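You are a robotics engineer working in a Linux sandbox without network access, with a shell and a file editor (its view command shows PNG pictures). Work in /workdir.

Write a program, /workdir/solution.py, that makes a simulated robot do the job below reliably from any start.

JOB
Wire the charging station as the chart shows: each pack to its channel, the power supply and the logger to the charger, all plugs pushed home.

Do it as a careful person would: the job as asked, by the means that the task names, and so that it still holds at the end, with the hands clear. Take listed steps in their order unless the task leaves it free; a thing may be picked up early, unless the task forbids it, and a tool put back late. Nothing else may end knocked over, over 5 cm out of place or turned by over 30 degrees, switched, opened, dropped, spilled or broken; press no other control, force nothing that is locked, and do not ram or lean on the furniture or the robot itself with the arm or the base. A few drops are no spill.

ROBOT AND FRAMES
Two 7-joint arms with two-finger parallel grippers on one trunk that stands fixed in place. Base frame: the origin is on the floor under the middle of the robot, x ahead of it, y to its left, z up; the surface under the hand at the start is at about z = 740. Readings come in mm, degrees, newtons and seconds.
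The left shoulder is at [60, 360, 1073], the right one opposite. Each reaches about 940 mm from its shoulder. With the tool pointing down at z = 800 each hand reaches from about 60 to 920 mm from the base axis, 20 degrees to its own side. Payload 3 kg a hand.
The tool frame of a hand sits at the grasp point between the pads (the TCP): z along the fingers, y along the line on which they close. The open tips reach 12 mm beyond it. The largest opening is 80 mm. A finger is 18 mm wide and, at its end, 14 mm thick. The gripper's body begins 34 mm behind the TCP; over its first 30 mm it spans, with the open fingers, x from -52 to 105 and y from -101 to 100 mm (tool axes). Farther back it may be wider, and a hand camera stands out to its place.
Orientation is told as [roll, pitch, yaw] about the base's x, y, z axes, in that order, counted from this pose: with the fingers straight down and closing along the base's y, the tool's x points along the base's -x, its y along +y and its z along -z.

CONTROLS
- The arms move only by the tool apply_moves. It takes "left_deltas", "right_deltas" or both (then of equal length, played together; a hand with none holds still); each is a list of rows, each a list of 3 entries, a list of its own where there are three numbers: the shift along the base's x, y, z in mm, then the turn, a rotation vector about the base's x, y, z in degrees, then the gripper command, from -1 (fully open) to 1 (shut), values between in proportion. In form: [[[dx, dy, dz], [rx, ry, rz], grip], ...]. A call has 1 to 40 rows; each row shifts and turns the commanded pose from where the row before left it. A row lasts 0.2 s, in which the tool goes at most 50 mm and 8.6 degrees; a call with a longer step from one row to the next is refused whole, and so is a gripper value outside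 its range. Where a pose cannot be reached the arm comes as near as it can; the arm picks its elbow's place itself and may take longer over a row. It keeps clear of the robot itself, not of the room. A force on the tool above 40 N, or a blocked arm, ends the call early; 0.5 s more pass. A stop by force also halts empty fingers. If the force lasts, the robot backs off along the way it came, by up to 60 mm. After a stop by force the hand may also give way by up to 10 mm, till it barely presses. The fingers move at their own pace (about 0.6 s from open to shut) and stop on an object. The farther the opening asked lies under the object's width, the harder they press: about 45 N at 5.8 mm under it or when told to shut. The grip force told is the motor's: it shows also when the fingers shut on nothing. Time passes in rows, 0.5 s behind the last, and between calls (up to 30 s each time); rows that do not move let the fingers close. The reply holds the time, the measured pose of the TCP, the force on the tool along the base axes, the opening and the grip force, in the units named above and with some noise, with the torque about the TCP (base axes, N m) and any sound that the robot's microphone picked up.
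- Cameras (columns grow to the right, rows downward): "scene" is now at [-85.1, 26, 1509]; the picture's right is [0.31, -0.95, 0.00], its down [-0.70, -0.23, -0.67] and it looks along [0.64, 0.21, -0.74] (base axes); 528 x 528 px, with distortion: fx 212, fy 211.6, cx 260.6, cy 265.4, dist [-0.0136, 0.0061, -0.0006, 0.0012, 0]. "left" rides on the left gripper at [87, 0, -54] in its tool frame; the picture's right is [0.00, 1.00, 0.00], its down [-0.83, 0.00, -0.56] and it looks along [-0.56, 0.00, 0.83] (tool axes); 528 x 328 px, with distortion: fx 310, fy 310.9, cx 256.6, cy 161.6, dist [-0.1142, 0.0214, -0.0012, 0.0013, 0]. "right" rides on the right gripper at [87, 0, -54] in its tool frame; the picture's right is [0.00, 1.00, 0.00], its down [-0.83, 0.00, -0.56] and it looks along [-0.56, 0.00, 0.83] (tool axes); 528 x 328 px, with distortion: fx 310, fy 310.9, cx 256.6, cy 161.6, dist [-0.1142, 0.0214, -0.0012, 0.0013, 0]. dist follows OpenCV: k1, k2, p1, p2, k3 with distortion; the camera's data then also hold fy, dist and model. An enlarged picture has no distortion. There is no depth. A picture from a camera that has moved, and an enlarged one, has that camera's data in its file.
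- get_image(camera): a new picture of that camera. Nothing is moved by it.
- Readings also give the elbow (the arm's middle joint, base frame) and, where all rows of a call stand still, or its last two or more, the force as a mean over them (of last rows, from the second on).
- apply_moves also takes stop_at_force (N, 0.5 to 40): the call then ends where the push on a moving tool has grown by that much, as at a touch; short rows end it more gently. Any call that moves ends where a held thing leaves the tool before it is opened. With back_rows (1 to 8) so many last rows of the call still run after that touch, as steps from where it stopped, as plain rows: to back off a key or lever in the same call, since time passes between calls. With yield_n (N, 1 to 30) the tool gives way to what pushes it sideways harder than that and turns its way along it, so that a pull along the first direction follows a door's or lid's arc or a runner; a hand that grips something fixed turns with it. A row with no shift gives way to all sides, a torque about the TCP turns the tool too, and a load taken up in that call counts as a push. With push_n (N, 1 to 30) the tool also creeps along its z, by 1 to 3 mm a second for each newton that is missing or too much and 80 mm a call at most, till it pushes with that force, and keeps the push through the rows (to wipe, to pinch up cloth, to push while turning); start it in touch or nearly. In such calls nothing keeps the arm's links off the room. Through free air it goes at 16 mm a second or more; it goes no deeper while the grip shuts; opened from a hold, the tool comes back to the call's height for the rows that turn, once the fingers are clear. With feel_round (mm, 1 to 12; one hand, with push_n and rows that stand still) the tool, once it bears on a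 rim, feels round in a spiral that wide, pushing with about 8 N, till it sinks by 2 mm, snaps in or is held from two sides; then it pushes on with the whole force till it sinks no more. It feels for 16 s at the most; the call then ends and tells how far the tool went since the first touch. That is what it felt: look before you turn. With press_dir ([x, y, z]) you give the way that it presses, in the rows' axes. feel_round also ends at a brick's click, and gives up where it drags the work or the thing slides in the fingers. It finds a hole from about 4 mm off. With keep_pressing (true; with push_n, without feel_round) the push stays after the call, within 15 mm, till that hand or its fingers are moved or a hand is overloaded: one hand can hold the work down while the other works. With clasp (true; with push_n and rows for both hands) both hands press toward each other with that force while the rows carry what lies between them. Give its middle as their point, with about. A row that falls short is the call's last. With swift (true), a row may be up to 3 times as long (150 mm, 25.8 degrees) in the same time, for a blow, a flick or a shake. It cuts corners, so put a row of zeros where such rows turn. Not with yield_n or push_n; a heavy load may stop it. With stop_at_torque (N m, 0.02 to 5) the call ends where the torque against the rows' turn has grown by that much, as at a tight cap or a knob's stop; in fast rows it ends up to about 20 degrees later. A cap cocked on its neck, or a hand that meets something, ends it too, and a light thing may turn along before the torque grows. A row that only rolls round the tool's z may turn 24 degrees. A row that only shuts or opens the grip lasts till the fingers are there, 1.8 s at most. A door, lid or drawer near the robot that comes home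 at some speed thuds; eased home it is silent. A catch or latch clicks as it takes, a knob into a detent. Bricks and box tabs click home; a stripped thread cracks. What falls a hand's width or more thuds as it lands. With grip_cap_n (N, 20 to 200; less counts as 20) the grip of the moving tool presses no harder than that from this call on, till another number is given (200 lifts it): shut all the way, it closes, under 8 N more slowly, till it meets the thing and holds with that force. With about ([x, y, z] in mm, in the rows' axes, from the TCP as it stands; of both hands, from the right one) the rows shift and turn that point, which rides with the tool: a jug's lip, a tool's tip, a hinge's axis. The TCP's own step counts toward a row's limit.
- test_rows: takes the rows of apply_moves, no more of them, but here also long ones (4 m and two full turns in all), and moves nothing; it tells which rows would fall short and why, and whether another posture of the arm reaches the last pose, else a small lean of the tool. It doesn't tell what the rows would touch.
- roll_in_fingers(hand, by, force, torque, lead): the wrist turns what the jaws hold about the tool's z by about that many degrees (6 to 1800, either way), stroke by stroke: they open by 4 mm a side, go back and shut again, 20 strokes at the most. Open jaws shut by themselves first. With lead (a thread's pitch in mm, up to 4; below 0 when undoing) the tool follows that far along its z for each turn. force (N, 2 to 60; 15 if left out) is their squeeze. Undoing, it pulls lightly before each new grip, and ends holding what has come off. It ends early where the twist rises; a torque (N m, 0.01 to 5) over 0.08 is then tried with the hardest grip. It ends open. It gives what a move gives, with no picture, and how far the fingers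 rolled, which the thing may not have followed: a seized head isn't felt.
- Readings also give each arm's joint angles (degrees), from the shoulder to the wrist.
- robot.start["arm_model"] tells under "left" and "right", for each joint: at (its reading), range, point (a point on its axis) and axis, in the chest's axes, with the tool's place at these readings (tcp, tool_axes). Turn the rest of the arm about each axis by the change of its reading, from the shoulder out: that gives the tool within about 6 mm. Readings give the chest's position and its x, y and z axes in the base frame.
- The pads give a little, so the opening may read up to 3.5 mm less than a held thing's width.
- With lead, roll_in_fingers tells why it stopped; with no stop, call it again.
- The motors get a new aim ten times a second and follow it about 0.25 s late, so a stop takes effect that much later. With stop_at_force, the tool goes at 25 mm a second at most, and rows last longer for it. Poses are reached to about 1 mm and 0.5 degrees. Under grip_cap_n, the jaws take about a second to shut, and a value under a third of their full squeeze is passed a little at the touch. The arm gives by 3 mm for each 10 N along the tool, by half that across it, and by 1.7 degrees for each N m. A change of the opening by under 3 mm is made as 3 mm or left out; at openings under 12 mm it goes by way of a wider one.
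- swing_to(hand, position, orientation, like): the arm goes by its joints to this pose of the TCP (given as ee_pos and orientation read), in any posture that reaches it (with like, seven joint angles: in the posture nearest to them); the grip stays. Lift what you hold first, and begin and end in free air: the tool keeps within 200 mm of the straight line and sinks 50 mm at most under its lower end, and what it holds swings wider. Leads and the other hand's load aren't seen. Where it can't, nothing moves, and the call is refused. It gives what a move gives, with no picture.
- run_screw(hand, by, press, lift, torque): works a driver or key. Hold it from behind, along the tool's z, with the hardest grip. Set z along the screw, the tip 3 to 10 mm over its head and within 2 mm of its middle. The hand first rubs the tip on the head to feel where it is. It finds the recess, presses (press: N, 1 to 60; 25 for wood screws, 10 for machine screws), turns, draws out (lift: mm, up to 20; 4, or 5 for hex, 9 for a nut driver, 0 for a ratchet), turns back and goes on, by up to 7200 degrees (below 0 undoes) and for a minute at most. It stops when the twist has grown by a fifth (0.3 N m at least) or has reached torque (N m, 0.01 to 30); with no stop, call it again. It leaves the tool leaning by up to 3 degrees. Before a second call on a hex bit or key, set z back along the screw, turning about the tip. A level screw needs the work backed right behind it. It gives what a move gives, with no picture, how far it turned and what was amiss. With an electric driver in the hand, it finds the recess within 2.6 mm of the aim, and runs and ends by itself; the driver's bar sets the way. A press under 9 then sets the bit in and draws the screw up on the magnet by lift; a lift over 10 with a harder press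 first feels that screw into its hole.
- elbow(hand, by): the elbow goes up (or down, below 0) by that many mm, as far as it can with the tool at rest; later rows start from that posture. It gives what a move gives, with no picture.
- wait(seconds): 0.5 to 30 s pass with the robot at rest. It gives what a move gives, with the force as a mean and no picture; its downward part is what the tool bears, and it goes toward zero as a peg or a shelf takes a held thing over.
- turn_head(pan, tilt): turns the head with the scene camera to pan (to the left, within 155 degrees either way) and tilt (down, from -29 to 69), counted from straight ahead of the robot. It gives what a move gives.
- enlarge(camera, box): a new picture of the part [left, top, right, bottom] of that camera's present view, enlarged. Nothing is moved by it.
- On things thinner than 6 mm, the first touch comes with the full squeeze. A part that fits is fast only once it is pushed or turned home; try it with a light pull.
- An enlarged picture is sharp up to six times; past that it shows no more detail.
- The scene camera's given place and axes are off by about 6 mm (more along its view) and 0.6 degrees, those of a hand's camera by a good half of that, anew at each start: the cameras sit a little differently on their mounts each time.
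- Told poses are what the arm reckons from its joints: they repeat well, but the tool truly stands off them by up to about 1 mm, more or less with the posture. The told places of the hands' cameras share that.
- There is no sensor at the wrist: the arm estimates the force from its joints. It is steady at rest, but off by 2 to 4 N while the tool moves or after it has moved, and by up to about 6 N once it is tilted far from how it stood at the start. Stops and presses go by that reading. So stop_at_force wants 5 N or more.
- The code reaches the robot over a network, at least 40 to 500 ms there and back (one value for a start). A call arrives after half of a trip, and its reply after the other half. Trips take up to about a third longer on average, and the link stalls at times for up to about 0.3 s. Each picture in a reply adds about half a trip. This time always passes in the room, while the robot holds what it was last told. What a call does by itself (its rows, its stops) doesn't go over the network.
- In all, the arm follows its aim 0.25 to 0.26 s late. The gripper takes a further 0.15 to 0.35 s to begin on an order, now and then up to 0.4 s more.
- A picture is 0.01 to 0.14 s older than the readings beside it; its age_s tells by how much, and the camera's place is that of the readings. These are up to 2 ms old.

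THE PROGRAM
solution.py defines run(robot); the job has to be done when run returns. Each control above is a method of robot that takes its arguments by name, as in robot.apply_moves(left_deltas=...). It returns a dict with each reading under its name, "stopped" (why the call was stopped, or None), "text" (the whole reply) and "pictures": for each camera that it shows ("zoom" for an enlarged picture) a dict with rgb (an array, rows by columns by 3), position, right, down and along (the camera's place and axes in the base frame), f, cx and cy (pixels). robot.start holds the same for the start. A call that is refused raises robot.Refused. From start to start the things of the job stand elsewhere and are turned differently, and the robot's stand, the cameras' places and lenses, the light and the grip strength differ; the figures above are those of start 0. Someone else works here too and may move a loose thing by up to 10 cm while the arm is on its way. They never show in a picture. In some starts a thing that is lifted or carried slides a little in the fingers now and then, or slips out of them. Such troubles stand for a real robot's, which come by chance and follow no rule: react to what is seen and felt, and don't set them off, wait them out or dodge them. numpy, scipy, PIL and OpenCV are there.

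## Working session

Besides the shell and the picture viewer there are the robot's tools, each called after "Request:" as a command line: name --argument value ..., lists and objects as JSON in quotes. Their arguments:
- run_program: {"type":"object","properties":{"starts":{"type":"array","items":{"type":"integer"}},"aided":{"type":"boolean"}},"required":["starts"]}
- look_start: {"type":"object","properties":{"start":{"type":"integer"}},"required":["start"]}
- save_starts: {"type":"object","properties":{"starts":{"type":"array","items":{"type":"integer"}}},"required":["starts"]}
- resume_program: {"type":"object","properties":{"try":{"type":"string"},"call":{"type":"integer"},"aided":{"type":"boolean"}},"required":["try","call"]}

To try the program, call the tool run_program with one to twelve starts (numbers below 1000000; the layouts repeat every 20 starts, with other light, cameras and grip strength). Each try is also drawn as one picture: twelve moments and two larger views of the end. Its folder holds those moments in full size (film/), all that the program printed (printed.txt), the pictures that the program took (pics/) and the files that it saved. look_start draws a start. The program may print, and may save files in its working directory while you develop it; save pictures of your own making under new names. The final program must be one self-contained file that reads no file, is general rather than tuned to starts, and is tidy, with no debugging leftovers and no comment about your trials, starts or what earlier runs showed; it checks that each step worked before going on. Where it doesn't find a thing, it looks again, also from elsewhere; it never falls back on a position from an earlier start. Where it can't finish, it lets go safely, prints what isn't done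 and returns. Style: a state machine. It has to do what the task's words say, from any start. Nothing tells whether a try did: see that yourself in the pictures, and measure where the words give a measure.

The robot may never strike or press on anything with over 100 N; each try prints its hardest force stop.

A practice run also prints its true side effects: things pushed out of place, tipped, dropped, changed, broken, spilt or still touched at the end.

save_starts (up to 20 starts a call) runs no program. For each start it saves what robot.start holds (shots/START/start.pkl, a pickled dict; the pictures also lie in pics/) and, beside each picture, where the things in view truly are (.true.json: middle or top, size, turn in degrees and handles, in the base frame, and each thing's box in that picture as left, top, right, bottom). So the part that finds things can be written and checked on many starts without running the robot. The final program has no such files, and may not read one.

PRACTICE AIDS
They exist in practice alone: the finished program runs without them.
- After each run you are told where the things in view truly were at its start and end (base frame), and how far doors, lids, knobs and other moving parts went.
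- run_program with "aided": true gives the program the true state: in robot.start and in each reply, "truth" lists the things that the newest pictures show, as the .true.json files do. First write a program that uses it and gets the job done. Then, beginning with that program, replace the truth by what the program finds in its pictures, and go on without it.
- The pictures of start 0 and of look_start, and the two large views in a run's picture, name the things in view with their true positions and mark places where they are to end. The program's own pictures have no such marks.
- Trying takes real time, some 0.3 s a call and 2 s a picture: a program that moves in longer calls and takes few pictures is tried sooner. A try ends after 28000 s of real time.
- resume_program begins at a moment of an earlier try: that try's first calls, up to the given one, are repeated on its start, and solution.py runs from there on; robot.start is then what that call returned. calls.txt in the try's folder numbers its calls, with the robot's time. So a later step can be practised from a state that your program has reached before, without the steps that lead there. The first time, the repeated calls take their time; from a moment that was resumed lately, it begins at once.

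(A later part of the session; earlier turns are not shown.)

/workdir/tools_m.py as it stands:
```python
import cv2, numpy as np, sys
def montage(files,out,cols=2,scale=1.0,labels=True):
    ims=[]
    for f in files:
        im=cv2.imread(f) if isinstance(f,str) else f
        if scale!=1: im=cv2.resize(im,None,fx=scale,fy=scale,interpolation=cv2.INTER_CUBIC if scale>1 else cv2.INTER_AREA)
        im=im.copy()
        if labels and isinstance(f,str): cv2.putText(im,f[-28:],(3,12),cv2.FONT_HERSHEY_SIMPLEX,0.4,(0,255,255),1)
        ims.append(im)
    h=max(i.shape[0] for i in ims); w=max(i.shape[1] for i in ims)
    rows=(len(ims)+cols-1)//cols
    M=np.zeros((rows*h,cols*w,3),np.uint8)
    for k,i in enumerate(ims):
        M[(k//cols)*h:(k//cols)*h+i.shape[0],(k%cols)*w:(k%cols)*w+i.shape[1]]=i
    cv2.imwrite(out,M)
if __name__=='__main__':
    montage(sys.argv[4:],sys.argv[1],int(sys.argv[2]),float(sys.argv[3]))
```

Request:
run_program --starts '[21,24,34,25,30,26,27,20]'

```text
start 21: the program ran to its end; ended at 74 s after 39 calls; force stops 0; side effects: none; picture: runs/011_start21/film.png
truly, at the start (base frame, mm): black power lead middle [603.0, 318.0, 745.0]; black power plug middle [722.0, 286.0, 746.0], turned -116.0 degrees; black power plug middle [699.0, 241.0, 746.0], turned -118.0 degrees; red charging lead middle [543.0, 492.0, 743.0]; yellow charging plug middle [666.0, 485.0, 746.0], turned -104.0 degrees; yellow charging plug middle [654.0, 438.0, 746.0], turned -104.0 degrees; red charging lead middle [643.0, 313.0, 743.0]; yellow charging plug middle [749.0, 375.0, 746.0], turned -71.0 degrees; yellow charging plug middle [764.0, 330.0, 746.0], turned -70.0 degrees; red charging lead middle [584.0, 32.0, 743.0];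 yellow charging plug middle [706.0, 28.0, 746.0], turned -103.0 degrees; yellow charging plug middle [696.0, -19.0, 746.0], turned -103.0 degrees; red charging lead middle [615.0, -128.0, 743.0]; yellow charging plug middle [731.0, -90.0, 746.0], turned -83.0 degrees; yellow charging plug middle [737.0, -137.0, 746.0], turned -83.0 degrees; white data lead middle [657.0, 144.0, 743.0]
truly, at the end (base frame, mm): black power lead middle [583.0, 238.0, 745.0]; black power plug middle [706.0, 202.0, 746.0], turned -89.0 degrees; red charging lead middle [543.0, 492.0, 743.0]; yellow charging plug middle [666.0, 485.0, 746.0], turned -104.0 degrees; yellow charging plug middle [654.0, 438.0, 746.0], turned -104.0 degrees; red charging lead middle [600.0, 275.0, 743.0]; yellow charging plug middle [580.0, 396.0, 747.0], turned 1.0 degrees; yellow charging plug middle [554.0, 378.0, 746.0], turned 33.0 degrees; red charging lead middle [584.0, 32.0, 743.0]; yellow charging plug middle [706.0, 28.0, 746.0], turned -103.0 degrees; yellow charging plug middle [696.0, -19.0, 746.0], turned -103.0 degrees; red charging lead middle [615.0, -128.0, 743.0]; yellow charging plug middle [731.0, -90.0, 746.0], turned -83.0 degrees; yellow charging plug middle [737.0, -137.0, 746.0], turned -83.0 degrees; white data lead middle [657.0, 144.0, 743.0]; white data plug middle [780.0, 159.0, 746.0], turned -94.0 degrees

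start 24: the program crashed; ended at 45 s after 34 calls; force stops 0; side effects: charge lead0 is still touched; picture: runs/011_start24/film.png
truly, at the start (base frame, mm): black power lead middle [481.0, 204.0, 743.0]; black power plug middle [597.0, 165.0, 746.0], turned -114.0 degrees; black power plug middle [575.0, 122.0, 746.0], turned -117.0 degrees; red charging lead middle [507.0, 438.0, 743.0]; yellow charging plug middle [630.0, 443.0, 746.0], turned -99.0 degrees; yellow charging plug middle [623.0, 396.0, 746.0], turned -99.0 degrees; red charging lead middle [548.0, 221.0, 744.0]; yellow charging plug middle [651.0, 288.0, 746.0], turned -69.0 degrees; yellow charging plug middle [668.0, 243.0, 746.0], turned -67.0 degrees; red charging lead middle [548.0, -15.0, 743.0]; yellow charging plug middle [670.0, -15.0, 746.0], turned -101.0 degrees; yellow charging plug middle [661.0, -62.0, 746.0], turned -101.0 degrees; red charging lead middle [445.0, -175.0, 743.0]; yellow charging plug middle [552.0, -115.0, 746.0], turned -72.0 degrees; yellow charging plug middle [567.0, -161.0, 746.0], turned -72.0 degrees; white data lead middle [517.0, 117.0, 743.0]
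truly, at the end (base frame, mm): black power lead middle [310.0, 309.0, 828.0]; black power plug middle [400.0, 281.0, 750.0], turned -136.0 degrees; black power plug middle [356.0, 232.0, 750.0], turned -123.0 degrees; red charging lead middle [507.0, 438.0, 743.0]; yellow charging plug middle [630.0, 443.0, 746.0], turned -99.0 degrees; yellow charging plug middle [623.0, 396.0, 746.0], turned -99.0 degrees; red charging lead middle [449.0, 307.0, 756.0]; yellow charging plug middle [568.0, 298.0, 746.0], turned -103.0 degrees; yellow charging plug middle [560.0, 262.0, 746.0], turned -105.0 degrees; red charging lead middle [548.0, -15.0, 743.0]; yellow charging plug middle [670.0, -15.0, 746.0], turned -101.0 degrees; yellow charging plug middle [661.0, -62.0, 746.0], turned -101.0 degrees; red charging lead middle [445.0, -175.0, 743.0]; yellow charging plug middle [552.0, -115.0, 746.0], turned -72.0 degrees; yellow charging plug middle [567.0, -161.0, 746.0], turned -72.0 degrees; white data lead middle [516.0, 117.0, 743.0]
Traceback (most recent call last):
  File "solution.py", line 1506, in run
    _EXTRA(job) if '_EXTRA' in globals() else job.run()
    ~~~~~~^^^^^
  File "solution.py", line 1553, in _EXTRA
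    arm.move(Pose([-60, lane, 300], R), step=25)
    ~~~~~~~~^^^^^^^^^^^^^^^^^^^^^^^^^^^^^^^^^^^^
  File "solution.py", line 1013, in move
    raise Setback(f'the {self.side} hand did not get there')
<run_path>.Setback: the left hand did not get there

start 34: the program ran to its end; ended at 54 s after 39 calls; force stops 0; side effects: none; picture: runs/011_start34/film.png
truly, at the start (base frame, mm): black power lead middle [477.0, 322.0, 743.0]; black power plug middle [600.0, 319.0, 746.0], turned -103.0 degrees; black power plug middle [590.0, 272.0, 746.0], turned -103.0 degrees; red charging lead middle [493.0, 601.0, 743.0]; yellow charging plug middle [612.0, 570.0, 746.0], turned -116.0 degrees; yellow charging plug middle [591.0, 526.0, 746.0], turned -116.0 degrees; red charging lead middle [491.0, 440.0, 743.0]; yellow charging plug middle [613.0, 455.0, 746.0], turned -94.0 degrees; yellow charging plug middle [609.0, 408.0, 746.0], turned -94.0 degrees; red charging lead middle [476.0, 75.0, 744.0]; yellow charging plug middle [597.0, 76.0, 746.0], turned -103.0 degrees; yellow charging plug middle [591.0, 28.0, 746.0], turned -103.0 degrees; red charging lead middle [382.0, -72.0, 743.0]; yellow charging plug middle [497.0, -30.0, 746.0], turned -81.0 degrees; yellow charging plug middle [505.0, -77.0, 746.0], turned -81.0 degrees; white data lead middle [442.0, 100.0, 743.0]
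truly, at the end (base frame, mm): black power lead middle [478.0, 325.0, 743.0]; black power plug middle [600.0, 319.0, 746.0], turned -103.0 degrees; black power plug middle [590.0, 273.0, 746.0], turned -108.0 degrees; red charging lead middle [493.0, 601.0, 743.0]; yellow charging plug middle [612.0, 570.0, 746.0], turned -116.0 degrees; yellow charging plug middle [591.0, 526.0, 746.0], turned -116.0 degrees; red charging lead middle [491.0, 440.0, 743.0]; yellow charging plug middle [613.0, 455.0, 746.0], turned -94.0 degrees; yellow charging plug middle [609.0, 408.0, 746.0], turned -94.0 degrees; red charging lead middle [519.0, 106.0, 743.0]; yellow charging plug middle [463.0, 2.0, 746.0], turned 144.0 degrees; yellow charging plug middle [445.0, 8.0, 746.0], turned 153.0 degrees; red charging lead middle [382.0, -72.0, 743.0]; yellow charging plug middle [497.0, -30.0, 746.0], turned -81.0 degrees; yellow charging plug middle [505.0, -77.0, 746.0], turned -81.0 degrees; white data lead middle [420.0, 220.0, 745.0]

start 25: the program crashed; ended at 55 s after 42 calls; force stops 0; side effects: charge lead0 is still touched; picture: runs/011_start25/film.png
truly, at the start (base frame, mm): black power lead middle [366.0, 95.0, 743.0]; black power plug middle [486.0, 126.0, 746.0], turned -89.0 degrees; black power plug middle [487.0, 81.0, 746.0], turned -88.0 degrees; red charging lead middle [364.0, 317.0, 743.0]; yellow charging plug middle [458.0, 397.0, 746.0], turned -61.0 degrees; yellow charging plug middle [481.0, 355.0, 746.0], turned -61.0 degrees; red charging lead middle [458.0, 200.0, 743.0]; yellow charging plug middle [560.0, 268.0, 746.0], turned -67.0 degrees; yellow charging plug middle [578.0, 224.0, 746.0], turned -67.0 degrees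; red charging lead middle [358.0, -22.0, 743.0]; yellow charging plug middle [481.0, -25.0, 746.0], turned -102.0 degrees; yellow charging plug middle [471.0, -71.0, 746.0], turned -102.0 degrees; red charging lead middle [455.0, -119.0, 743.0]; yellow charging plug middle [577.0, -132.0, 746.0], turned -107.0 degrees; yellow charging plug middle [562.0, -178.0, 746.0], turned -107.0 degrees; white data lead middle [449.0, 76.0, 743.0]
truly, at the end (base frame, mm): black power lead middle [208.0, 85.0, 763.0]; black power plug middle [326.0, 60.0, 746.0], turned -81.0 degrees; red charging lead middle [364.0, 317.0, 743.0]; yellow charging plug middle [481.0, 355.0, 746.0], turned -61.0 degrees; red charging lead middle [458.0, 200.0, 743.0]; yellow charging plug middle [560.0, 268.0, 746.0], turned -67.0 degrees; yellow charging plug middle [578.0, 224.0, 746.0], turned -67.0 degrees; red charging lead middle [358.0, -22.0, 743.0]; yellow charging plug middle [481.0, -25.0, 746.0], turned -102.0 degrees; yellow charging plug middle [471.0, -71.0, 746.0], turned -102.0 degrees; red charging lead middle [455.0, -119.0, 743.0]; yellow charging plug middle [577.0, -132.0, 746.0], turned -107.0 degrees; yellow charging plug middle [562.0, -178.0, 746.0], turned -107.0 degrees; white data lead middle [394.0, 61.0, 744.0]; white data plug middle [517.0, 84.0, 746.0], turned -90.0 degrees; white data plug middle [512.0, 35.0, 746.0], turned -90.0 degrees
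Traceback (most recent call last):
  File "solution.py", line 1506, in run
    _EXTRA(job) if '_EXTRA' in globals() else job.run()
    ~~~~~~^^^^^
  File "solution.py", line 1553, in _EXTRA
    arm.move(Pose([-60, lane, 300], R), step=25)
    ~~~~~~~~^^^^^^^^^^^^^^^^^^^^^^^^^^^^^^^^^^^^
  File "solution.py", line 1013, in move
    raise Setback(f'the {self.side} hand did not get there')
<run_path>.Setback: the left hand did not get there

start 30: the program ran to its end; ended at 53 s after 37 calls; force stops 0; side effects: none; picture: runs/011_start30/film.png
truly, at the start (base frame, mm): black power lead middle [490.0, 165.0, 744.0]; black power plug middle [619.0, 167.0, 746.0], turned -99.0 degrees; black power plug middle [599.0, 115.0, 746.0], turned -101.0 degrees; red charging lead middle [485.0, 336.0, 743.0]; yellow charging plug middle [586.0, 405.0, 746.0], turned -67.0 degrees; yellow charging plug middle [605.0, 361.0, 746.0], turned -67.0 degrees; red charging lead middle [554.0, 327.0, 746.0]; yellow charging plug middle [665.0, 370.0, 746.0], turned -79.0 degrees; yellow charging plug middle [674.0, 323.0, 746.0], turned -79.0 degrees; red charging lead middle [444.0, 39.0, 743.0]; yellow charging plug middle [564.0, 62.0, 746.0], turned -90.0 degrees; yellow charging plug middle [564.0, 14.0, 746.0], turned -90.0 degrees; red charging lead middle [555.0, -50.0, 743.0]; yellow charging plug middle [670.0, -6.0, 746.0], turned -80.0 degrees; yellow charging plug middle [678.0, -53.0, 746.0], turned -80.0 degrees; white data lead middle [568.0, 186.0, 743.0]
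truly, at the end (base frame, mm): black power lead middle [478.0, 206.0, 743.0]; black power plug middle [598.0, 177.0, 746.0], turned -115.0 degrees; black power plug middle [576.0, 127.0, 746.0], turned -120.0 degrees; red charging lead middle [483.0, 339.0, 743.0]; yellow charging plug middle [586.0, 405.0, 746.0], turned -67.0 degrees; yellow charging plug middle [605.0, 361.0, 746.0], turned -67.0 degrees; red charging lead middle [553.0, 329.0, 746.0]; yellow charging plug middle [665.0, 370.0, 746.0], turned -79.0 degrees; yellow charging plug middle [674.0, 323.0, 746.0], turned -79.0 degrees; red charging lead middle [444.0, 39.0, 743.0]; yellow charging plug middle [564.0, 62.0, 746.0], turned -90.0 degrees; yellow charging plug middle [564.0, 14.0, 746.0], turned -90.0 degrees; red charging lead middle [555.0, -50.0, 743.0]; yellow charging plug middle [670.0, -6.0, 746.0], turned -80.0 degrees; yellow charging plug middle [678.0, -53.0, 746.0], turned -80.0 degrees; white data lead middle [480.0, -206.0, 743.0]

start 26: the program ran to its end; ended at 55 s after 39 calls; force stops 0; side effects: charge lead2 a on the floor; charge lead2 b on the floor; picture: runs/011_start26/film.png
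truly, at the start (base frame, mm): black power lead middle [504.0, 250.0, 749.0]; black power plug middle [620.0, 282.0, 746.0], turned -87.0 degrees; black power plug middle [622.0, 232.0, 746.0], turned -88.0 degrees; red charging lead middle [435.0, 344.0, 744.0]; yellow charging plug middle [531.0, 420.0, 746.0], turned -62.0 degrees; yellow charging plug middle [554.0, 377.0, 746.0], turned -65.0 degrees; red charging lead middle [439.0, 274.0, 743.0]; yellow charging plug middle [560.0, 281.0, 746.0], turned -97.0 degrees; yellow charging plug middle [558.0, 235.0, 746.0], turned -97.0 degrees; red charging lead middle [514.0, -69.0, 744.0]; yellow charging plug middle [612.0, 4.0, 746.0], turned -68.0 degrees; yellow charging plug middle [630.0, -40.0, 746.0], turned -68.0 degrees; red charging lead middle [414.0, -32.0, 743.0]; yellow charging plug middle [536.0, -41.0, 746.0], turned -106.0 degrees; yellow charging plug middle [524.0, -87.0, 746.0], turned -106.0 degrees; white data lead middle [439.0, 130.0, 743.0]
truly, at the end (base frame, mm): black power lead middle [534.0, 334.0, 750.0]; black power plug middle [616.0, 231.0, 746.0], turned -135.0 degrees; red charging lead middle [420.0, 406.0, 743.0]; yellow charging plug middle [534.0, 421.0, 746.0], turned -98.0 degrees; yellow charging plug middle [545.0, 401.0, 746.0], turned -84.0 degrees; red charging lead middle [383.0, 679.0, 3.0]; red charging lead middle [514.0, -69.0, 744.0]; yellow charging plug middle [612.0, 4.0, 746.0], turned -68.0 degrees; yellow charging plug middle [630.0, -40.0, 746.0], turned -68.0 degrees; red charging lead middle [414.0, -32.0, 743.0]; yellow charging plug middle [536.0, -41.0, 746.0], turned -106.0 degrees; yellow charging plug middle [524.0, -87.0, 746.0],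 turned -106.0 degrees; white data lead middle [439.0, 130.0, 743.0]; white data plug middle [560.0, 108.0, 746.0], turned -111.0 degrees; white data plug middle [543.0, 63.0, 746.0], turned -111.0 degrees; teal mailer left inner wall middle [469.0, -408.0, 741.0], turned to 0.0 degrees (shut 90.0, open 0.0)
truly, parts that move: teal mailer left inner wall turns from 90 (shut) to 0 (open) degrees: 0 at the start, 0 to 0 on the way, 0 at the end

start 27: the program crashed; ended at 50 s after 34 calls; force stops 0; side effects: charge lead1 is still touched; picture: runs/011_start27/film.png
truly, at the start (base frame, mm): black power lead middle [503.0, 149.0, 743.0]; black power plug middle [624.0, 175.0, 746.0], turned -89.0 degrees; black power plug middle [625.0, 127.0, 746.0], turned -89.0 degrees; red charging lead middle [498.0, 364.0, 743.0]; yellow charging plug middle [615.0, 404.0, 746.0], turned -85.0 degrees; yellow charging plug middle [620.0, 355.0, 746.0], turned -84.0 degrees; red charging lead middle [561.0, 325.0, 744.0]; yellow charging plug middle [677.0, 285.0, 746.0], turned -121.0 degrees; yellow charging plug middle [652.0, 243.0, 746.0], turned -121.0 degrees; red charging lead middle [452.0, -19.0, 743.0]; yellow charging plug middle [575.0, -15.0, 746.0], turned -100.0 degrees; yellow charging plug middle [567.0, -63.0, 746.0], turned -100.0 degrees; red charging lead middle [516.0, -147.0, 743.0]; yellow charging plug middle [631.0, -102.0, 746.0], turned -80.0 degrees; yellow charging plug middle [639.0, -149.0, 746.0], turned -80.0 degrees; white data lead middle [567.0, 9.0, 743.0]
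truly, at the end (base frame, mm): black power lead middle [503.0, 149.0, 743.0]; black power plug middle [624.0, 175.0, 746.0], turned -89.0 degrees; red charging lead middle [363.0, 369.0, 811.0]; yellow charging plug middle [439.0, 403.0, 747.0], turned -99.0 degrees; yellow charging plug middle [434.0, 339.0, 747.0], turned -69.0 degrees; red charging lead middle [456.0, 297.0, 750.0]; yellow charging plug middle [576.0, 303.0, 746.0], turned -94.0 degrees; yellow charging plug middle [574.0, 264.0, 746.0], turned -96.0 degrees; red charging lead middle [452.0, -19.0, 743.0]; yellow charging plug middle [575.0, -15.0, 746.0], turned -100.0 degrees; yellow charging plug middle [567.0, -63.0, 746.0], turned -100.0 degrees; red charging lead middle [516.0, -147.0, 743.0]; yellow charging plug middle [631.0, -102.0, 746.0], turned -80.0 degrees; yellow charging plug middle [639.0, -149.0, 746.0], turned -80.0 degrees; white data lead middle [567.0, 9.0, 743.0]; white data plug middle [672.0, 0.0, 746.0], turned -81.0 degrees
Traceback (most recent call last):
  File "solution.py", line 1506, in run
    _EXTRA(job) if '_EXTRA' in globals() else job.run()
    ~~~~~~^^^^^
  File "solution.py", line 1553, in _EXTRA
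    arm.move(Pose([-60, lane, 300], R), step=25)
    ~~~~~~~~^^^^^^^^^^^^^^^^^^^^^^^^^^^^^^^^^^^^
  File "solution.py", line 1013, in move
    raise Setback(f'the {self.side} hand did not get there')
<run_path>.Setback: the left hand did not get there

start 20: the program ran to its end; ended at 52 s after 35 calls; force stops 0; side effects: none; picture: runs/011_start20/film.png
truly, at the start (base frame, mm): black power lead middle [603.0, 141.0, 743.0]; black power plug middle [709.0, 198.0, 746.0], turned -67.0 degrees; black power plug middle [728.0, 154.0, 746.0], turned -67.0 degrees; red charging lead middle [580.0, 466.0, 743.0]; yellow charging plug middle [687.0, 526.0, 746.0], turned -72.0 degrees; yellow charging plug middle [702.0, 480.0, 746.0], turned -72.0 degrees; red charging lead middle [608.0, 318.0, 743.0]; yellow charging plug middle [690.0, 409.0, 746.0], turned -53.0 degrees; yellow charging plug middle [719.0, 370.0, 746.0], turned -53.0 degrees; red charging lead middle [532.0, 33.0, 743.0]; yellow charging plug middle [655.0, 35.0, 746.0], turned -99.0 degrees; yellow charging plug middle [646.0, -12.0, 746.0], turned -98.0 degrees; red charging lead middle [600.0, -63.0, 743.0]; yellow charging plug middle [719.0, -34.0, 746.0], turned -88.0 degrees; yellow charging plug middle [721.0, -82.0, 746.0], turned -88.0 degrees; white data lead middle [569.0, 63.0, 744.0]
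truly, at the end (base frame, mm): black power lead middle [603.0, 141.0, 743.0]; black power plug middle [709.0, 198.0, 746.0], turned -67.0 degrees; black power plug middle [728.0, 154.0, 746.0], turned -67.0 degrees; red charging lead middle [580.0, 466.0, 743.0]; yellow charging plug middle [687.0, 526.0, 746.0], turned -72.0 degrees; yellow charging plug middle [702.0, 480.0, 746.0], turned -72.0 degrees; red charging lead middle [608.0, 318.0, 743.0]; yellow charging plug middle [690.0, 409.0, 746.0], turned -53.0 degrees; yellow charging plug middle [719.0, 370.0, 746.0], turned -53.0 degrees; red charging lead middle [629.0, -115.0, 744.0]; yellow charging plug middle [551.0, -23.0, 748.0], turned 31.0 degrees; yellow charging plug middle [570.0, -11.0, 746.0], turned 34.0 degrees; red charging lead middle [600.0, -63.0, 743.0]; yellow charging plug middle [719.0, -34.0, 746.0], turned -88.0 degrees; yellow charging plug middle [722.0, -82.0, 746.0], turned -88.0 degrees; white data lead middle [508.0, -155.0, 743.0]
```

```bash
cd /workdir/runs; for s in 24 25 27; do echo == $s; tail -5 011_start$s/log.txt | cut -c1-330; done; python3 ../tools_m.py ../tmp/a.png 3 0.5 $(for s in 21 34 30 26 20; do ls 011_start$s/d*survey.jpg | tail -1; done)
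```

```text
== 24
   c29 t38.7 l n2 [-285.6  126.5   10.5] y60 p0.5 w 2.5 F [-1.4, -1.6, 2.0]   
pull 160
   c30 t41.3 l n8 [-421.3  212.8   40.2] y60 p0.2 w 2.5 F [-0.9, -0.9, 1.5]   
   c32 t43.9 l n16 [-420.9  211.   165.8] y60 p0.5 w 2.5 F [-0.7, -0.8, 0.5]   ['left hand out of reach, approached as far as the arm can: row 7 (row 7: joint 5, 6 at its end (1 is at the shoulder); short by 5.0 mm and 0.0 degrees)']
   c34 t45.1 l n17 [-417.4  211.1  166. ] y60 p0.5 w 2.5 F [-0.5, -0.5, 0.2]   ['left hand out of reach, approached as far as the arm can: row 1 (row 1: joint 5, 6 at its end (1 is at the shoulder); short by 20.0 mm and 2.0 degrees)']
== 25
   c37 t49.8 l n2 [-322.   -39.1   12.9] y-81 p-0.1 w 2.3 F [0.3, -0.9, -0.4]   
pull 148
   c38 t51.8 l n6 [-469.9  -47.2   43.1] y-81 p-0.1 w 2.3 F [1.2, 1.0, 0.5]   
   c40 t53.5 l n16 [-469.9  -47.6   61.7] y-81 p-0.1 w 2.3 F [1.2, 0.9, 0.2]   ['left hand out of reach, approached as far as the arm can: row 2 (row 2: joint 4 at its end (1 is at the shoulder); short by 17.0 mm and 0.0 degrees)']
   c42 t55.1 l n26 [-467.4  -46.4   63. ] y-81 p-0.1 w 2.3 F [0.6, 0.1, 0.1]   ['left hand out of reach, approached as far as the arm can: row 1 (row 1: joint 4 at its end (1 is at the shoulder); short by 22.0 mm and 0.0 degrees)']
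== 27
pull 164
   c30 t44.7 l n8 [-440.3  210.3   38.6] y-86 p-0.2 w 2.5 F [1.4, 0.4, -0.2]   ["left hand out of reach, approached as far as the arm can: row 7 (row 7: the arm would meet the robot's body; short by 14.0 mm and 0.0 degrees)"]
the left hand did not get there
   c32 t47.7 l n16 [-446.2  209.3  101.9] y-85 p0.2 w 2.5 F [2.2, 1.8, -1.3]   ["left hand out of reach, approached as far as the arm can: row 4 (row 4: the arm would meet the robot's body; short by 13.0 mm and 0.0 degrees)"]
   c34 t50.2 l n20 [-343.3  246.2  154.2] y-86 p-0.1 w 2.5 F [-0.3, 0.7, -0.4]   ['left hand out of reach, approached as far as the arm can: row 6 (row 6: joint 5, 6 at its end (1 is at the shoulder); short by 22.0 mm and 1.0 degrees)']
```

View /workdir/tmp/a.png

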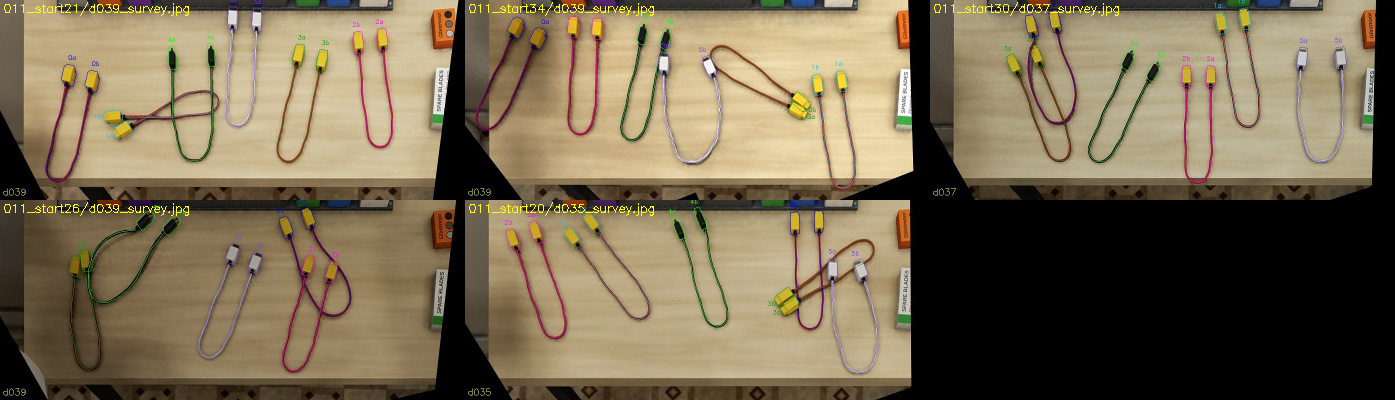

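```bash
cd /workdir/runs; grep -A14 pinch 011_start26/log.txt | cut -c1-200; python3 ../tools_m.py ../tmp/a.png 4 0.7 011_start26/d*_{lift,hang}.jpg $(ls 011_start26/film/*.png | sed -n '9,12p')
```

```text
pinch [-296.6  161.3   12.4] 82.52188474778711 50 100
   c25 t27.0 l n14 [-296.7  161.5   76.3] y82 p-0.0 w 16.3 F [0.5, 0.6, 0.0]   
   joints [50.9, -1.5, -38.8, 172.7, -6.5, 8.4, 100.6]
shift [-0.5  0.1  0. ]
   c27 t30.5 l n13 [-297.2  161.8   18.6] y83 p0.1 w 16.3 F [0.3, 0.7, -0.5] {'stop_at_force': 8}  
   c28 t32.4 l n13 [-297.1  161.9   16.5] y83 p-0.0 w 16.3 F [0.8, 1.1, 0.1] {'stop_at_force': 6} stopped in row 7 (left hand): the force on the tool changed by as much as was asked; the c ["stopped i
   c29 t33.6 l n2 [-296.8  161.9   16.5] y83 p-0.0 w 2.7 F [1.1, 1.0, -0.1]   
pull 240
   c30 t35.3 l n10 [-393.4  174.6   23. ] y83 p-0.0 w 2.7 F [0.4, 1.5, 0.7]   ["left hand out of reach, approached as far as the arm can: row 5 (row 5: the arm would meet the robot's body; short by 23
the left hand did not get there
   c32 t36.3 l n20 [-393.2  174.7   22.9] y83 p-0.0 w 2.7 F [0.3, 1.6, 0.7]   ["left hand out of reach, approached as far as the arm can: row 1 (row 1: the arm would meet the robot's body; short by 19
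   c34 t42.8 l n20 [-61.1 350.6 300.5] y90 p0.3 w 2.7 F [-0.2, 0.5, -0.5]   
   c35 t49.2 l n29 [-299.7  349.2   15.7] y90 p-0.1 w 2.7 F [1.1, 2.0, 0.9]   
   c36 t50.6 l n2 [-299.7  349.2   15.7] y90 p-0.1 w 15.6 F [1.3, 2.1, 0.7]   
SURVEY @c36
```

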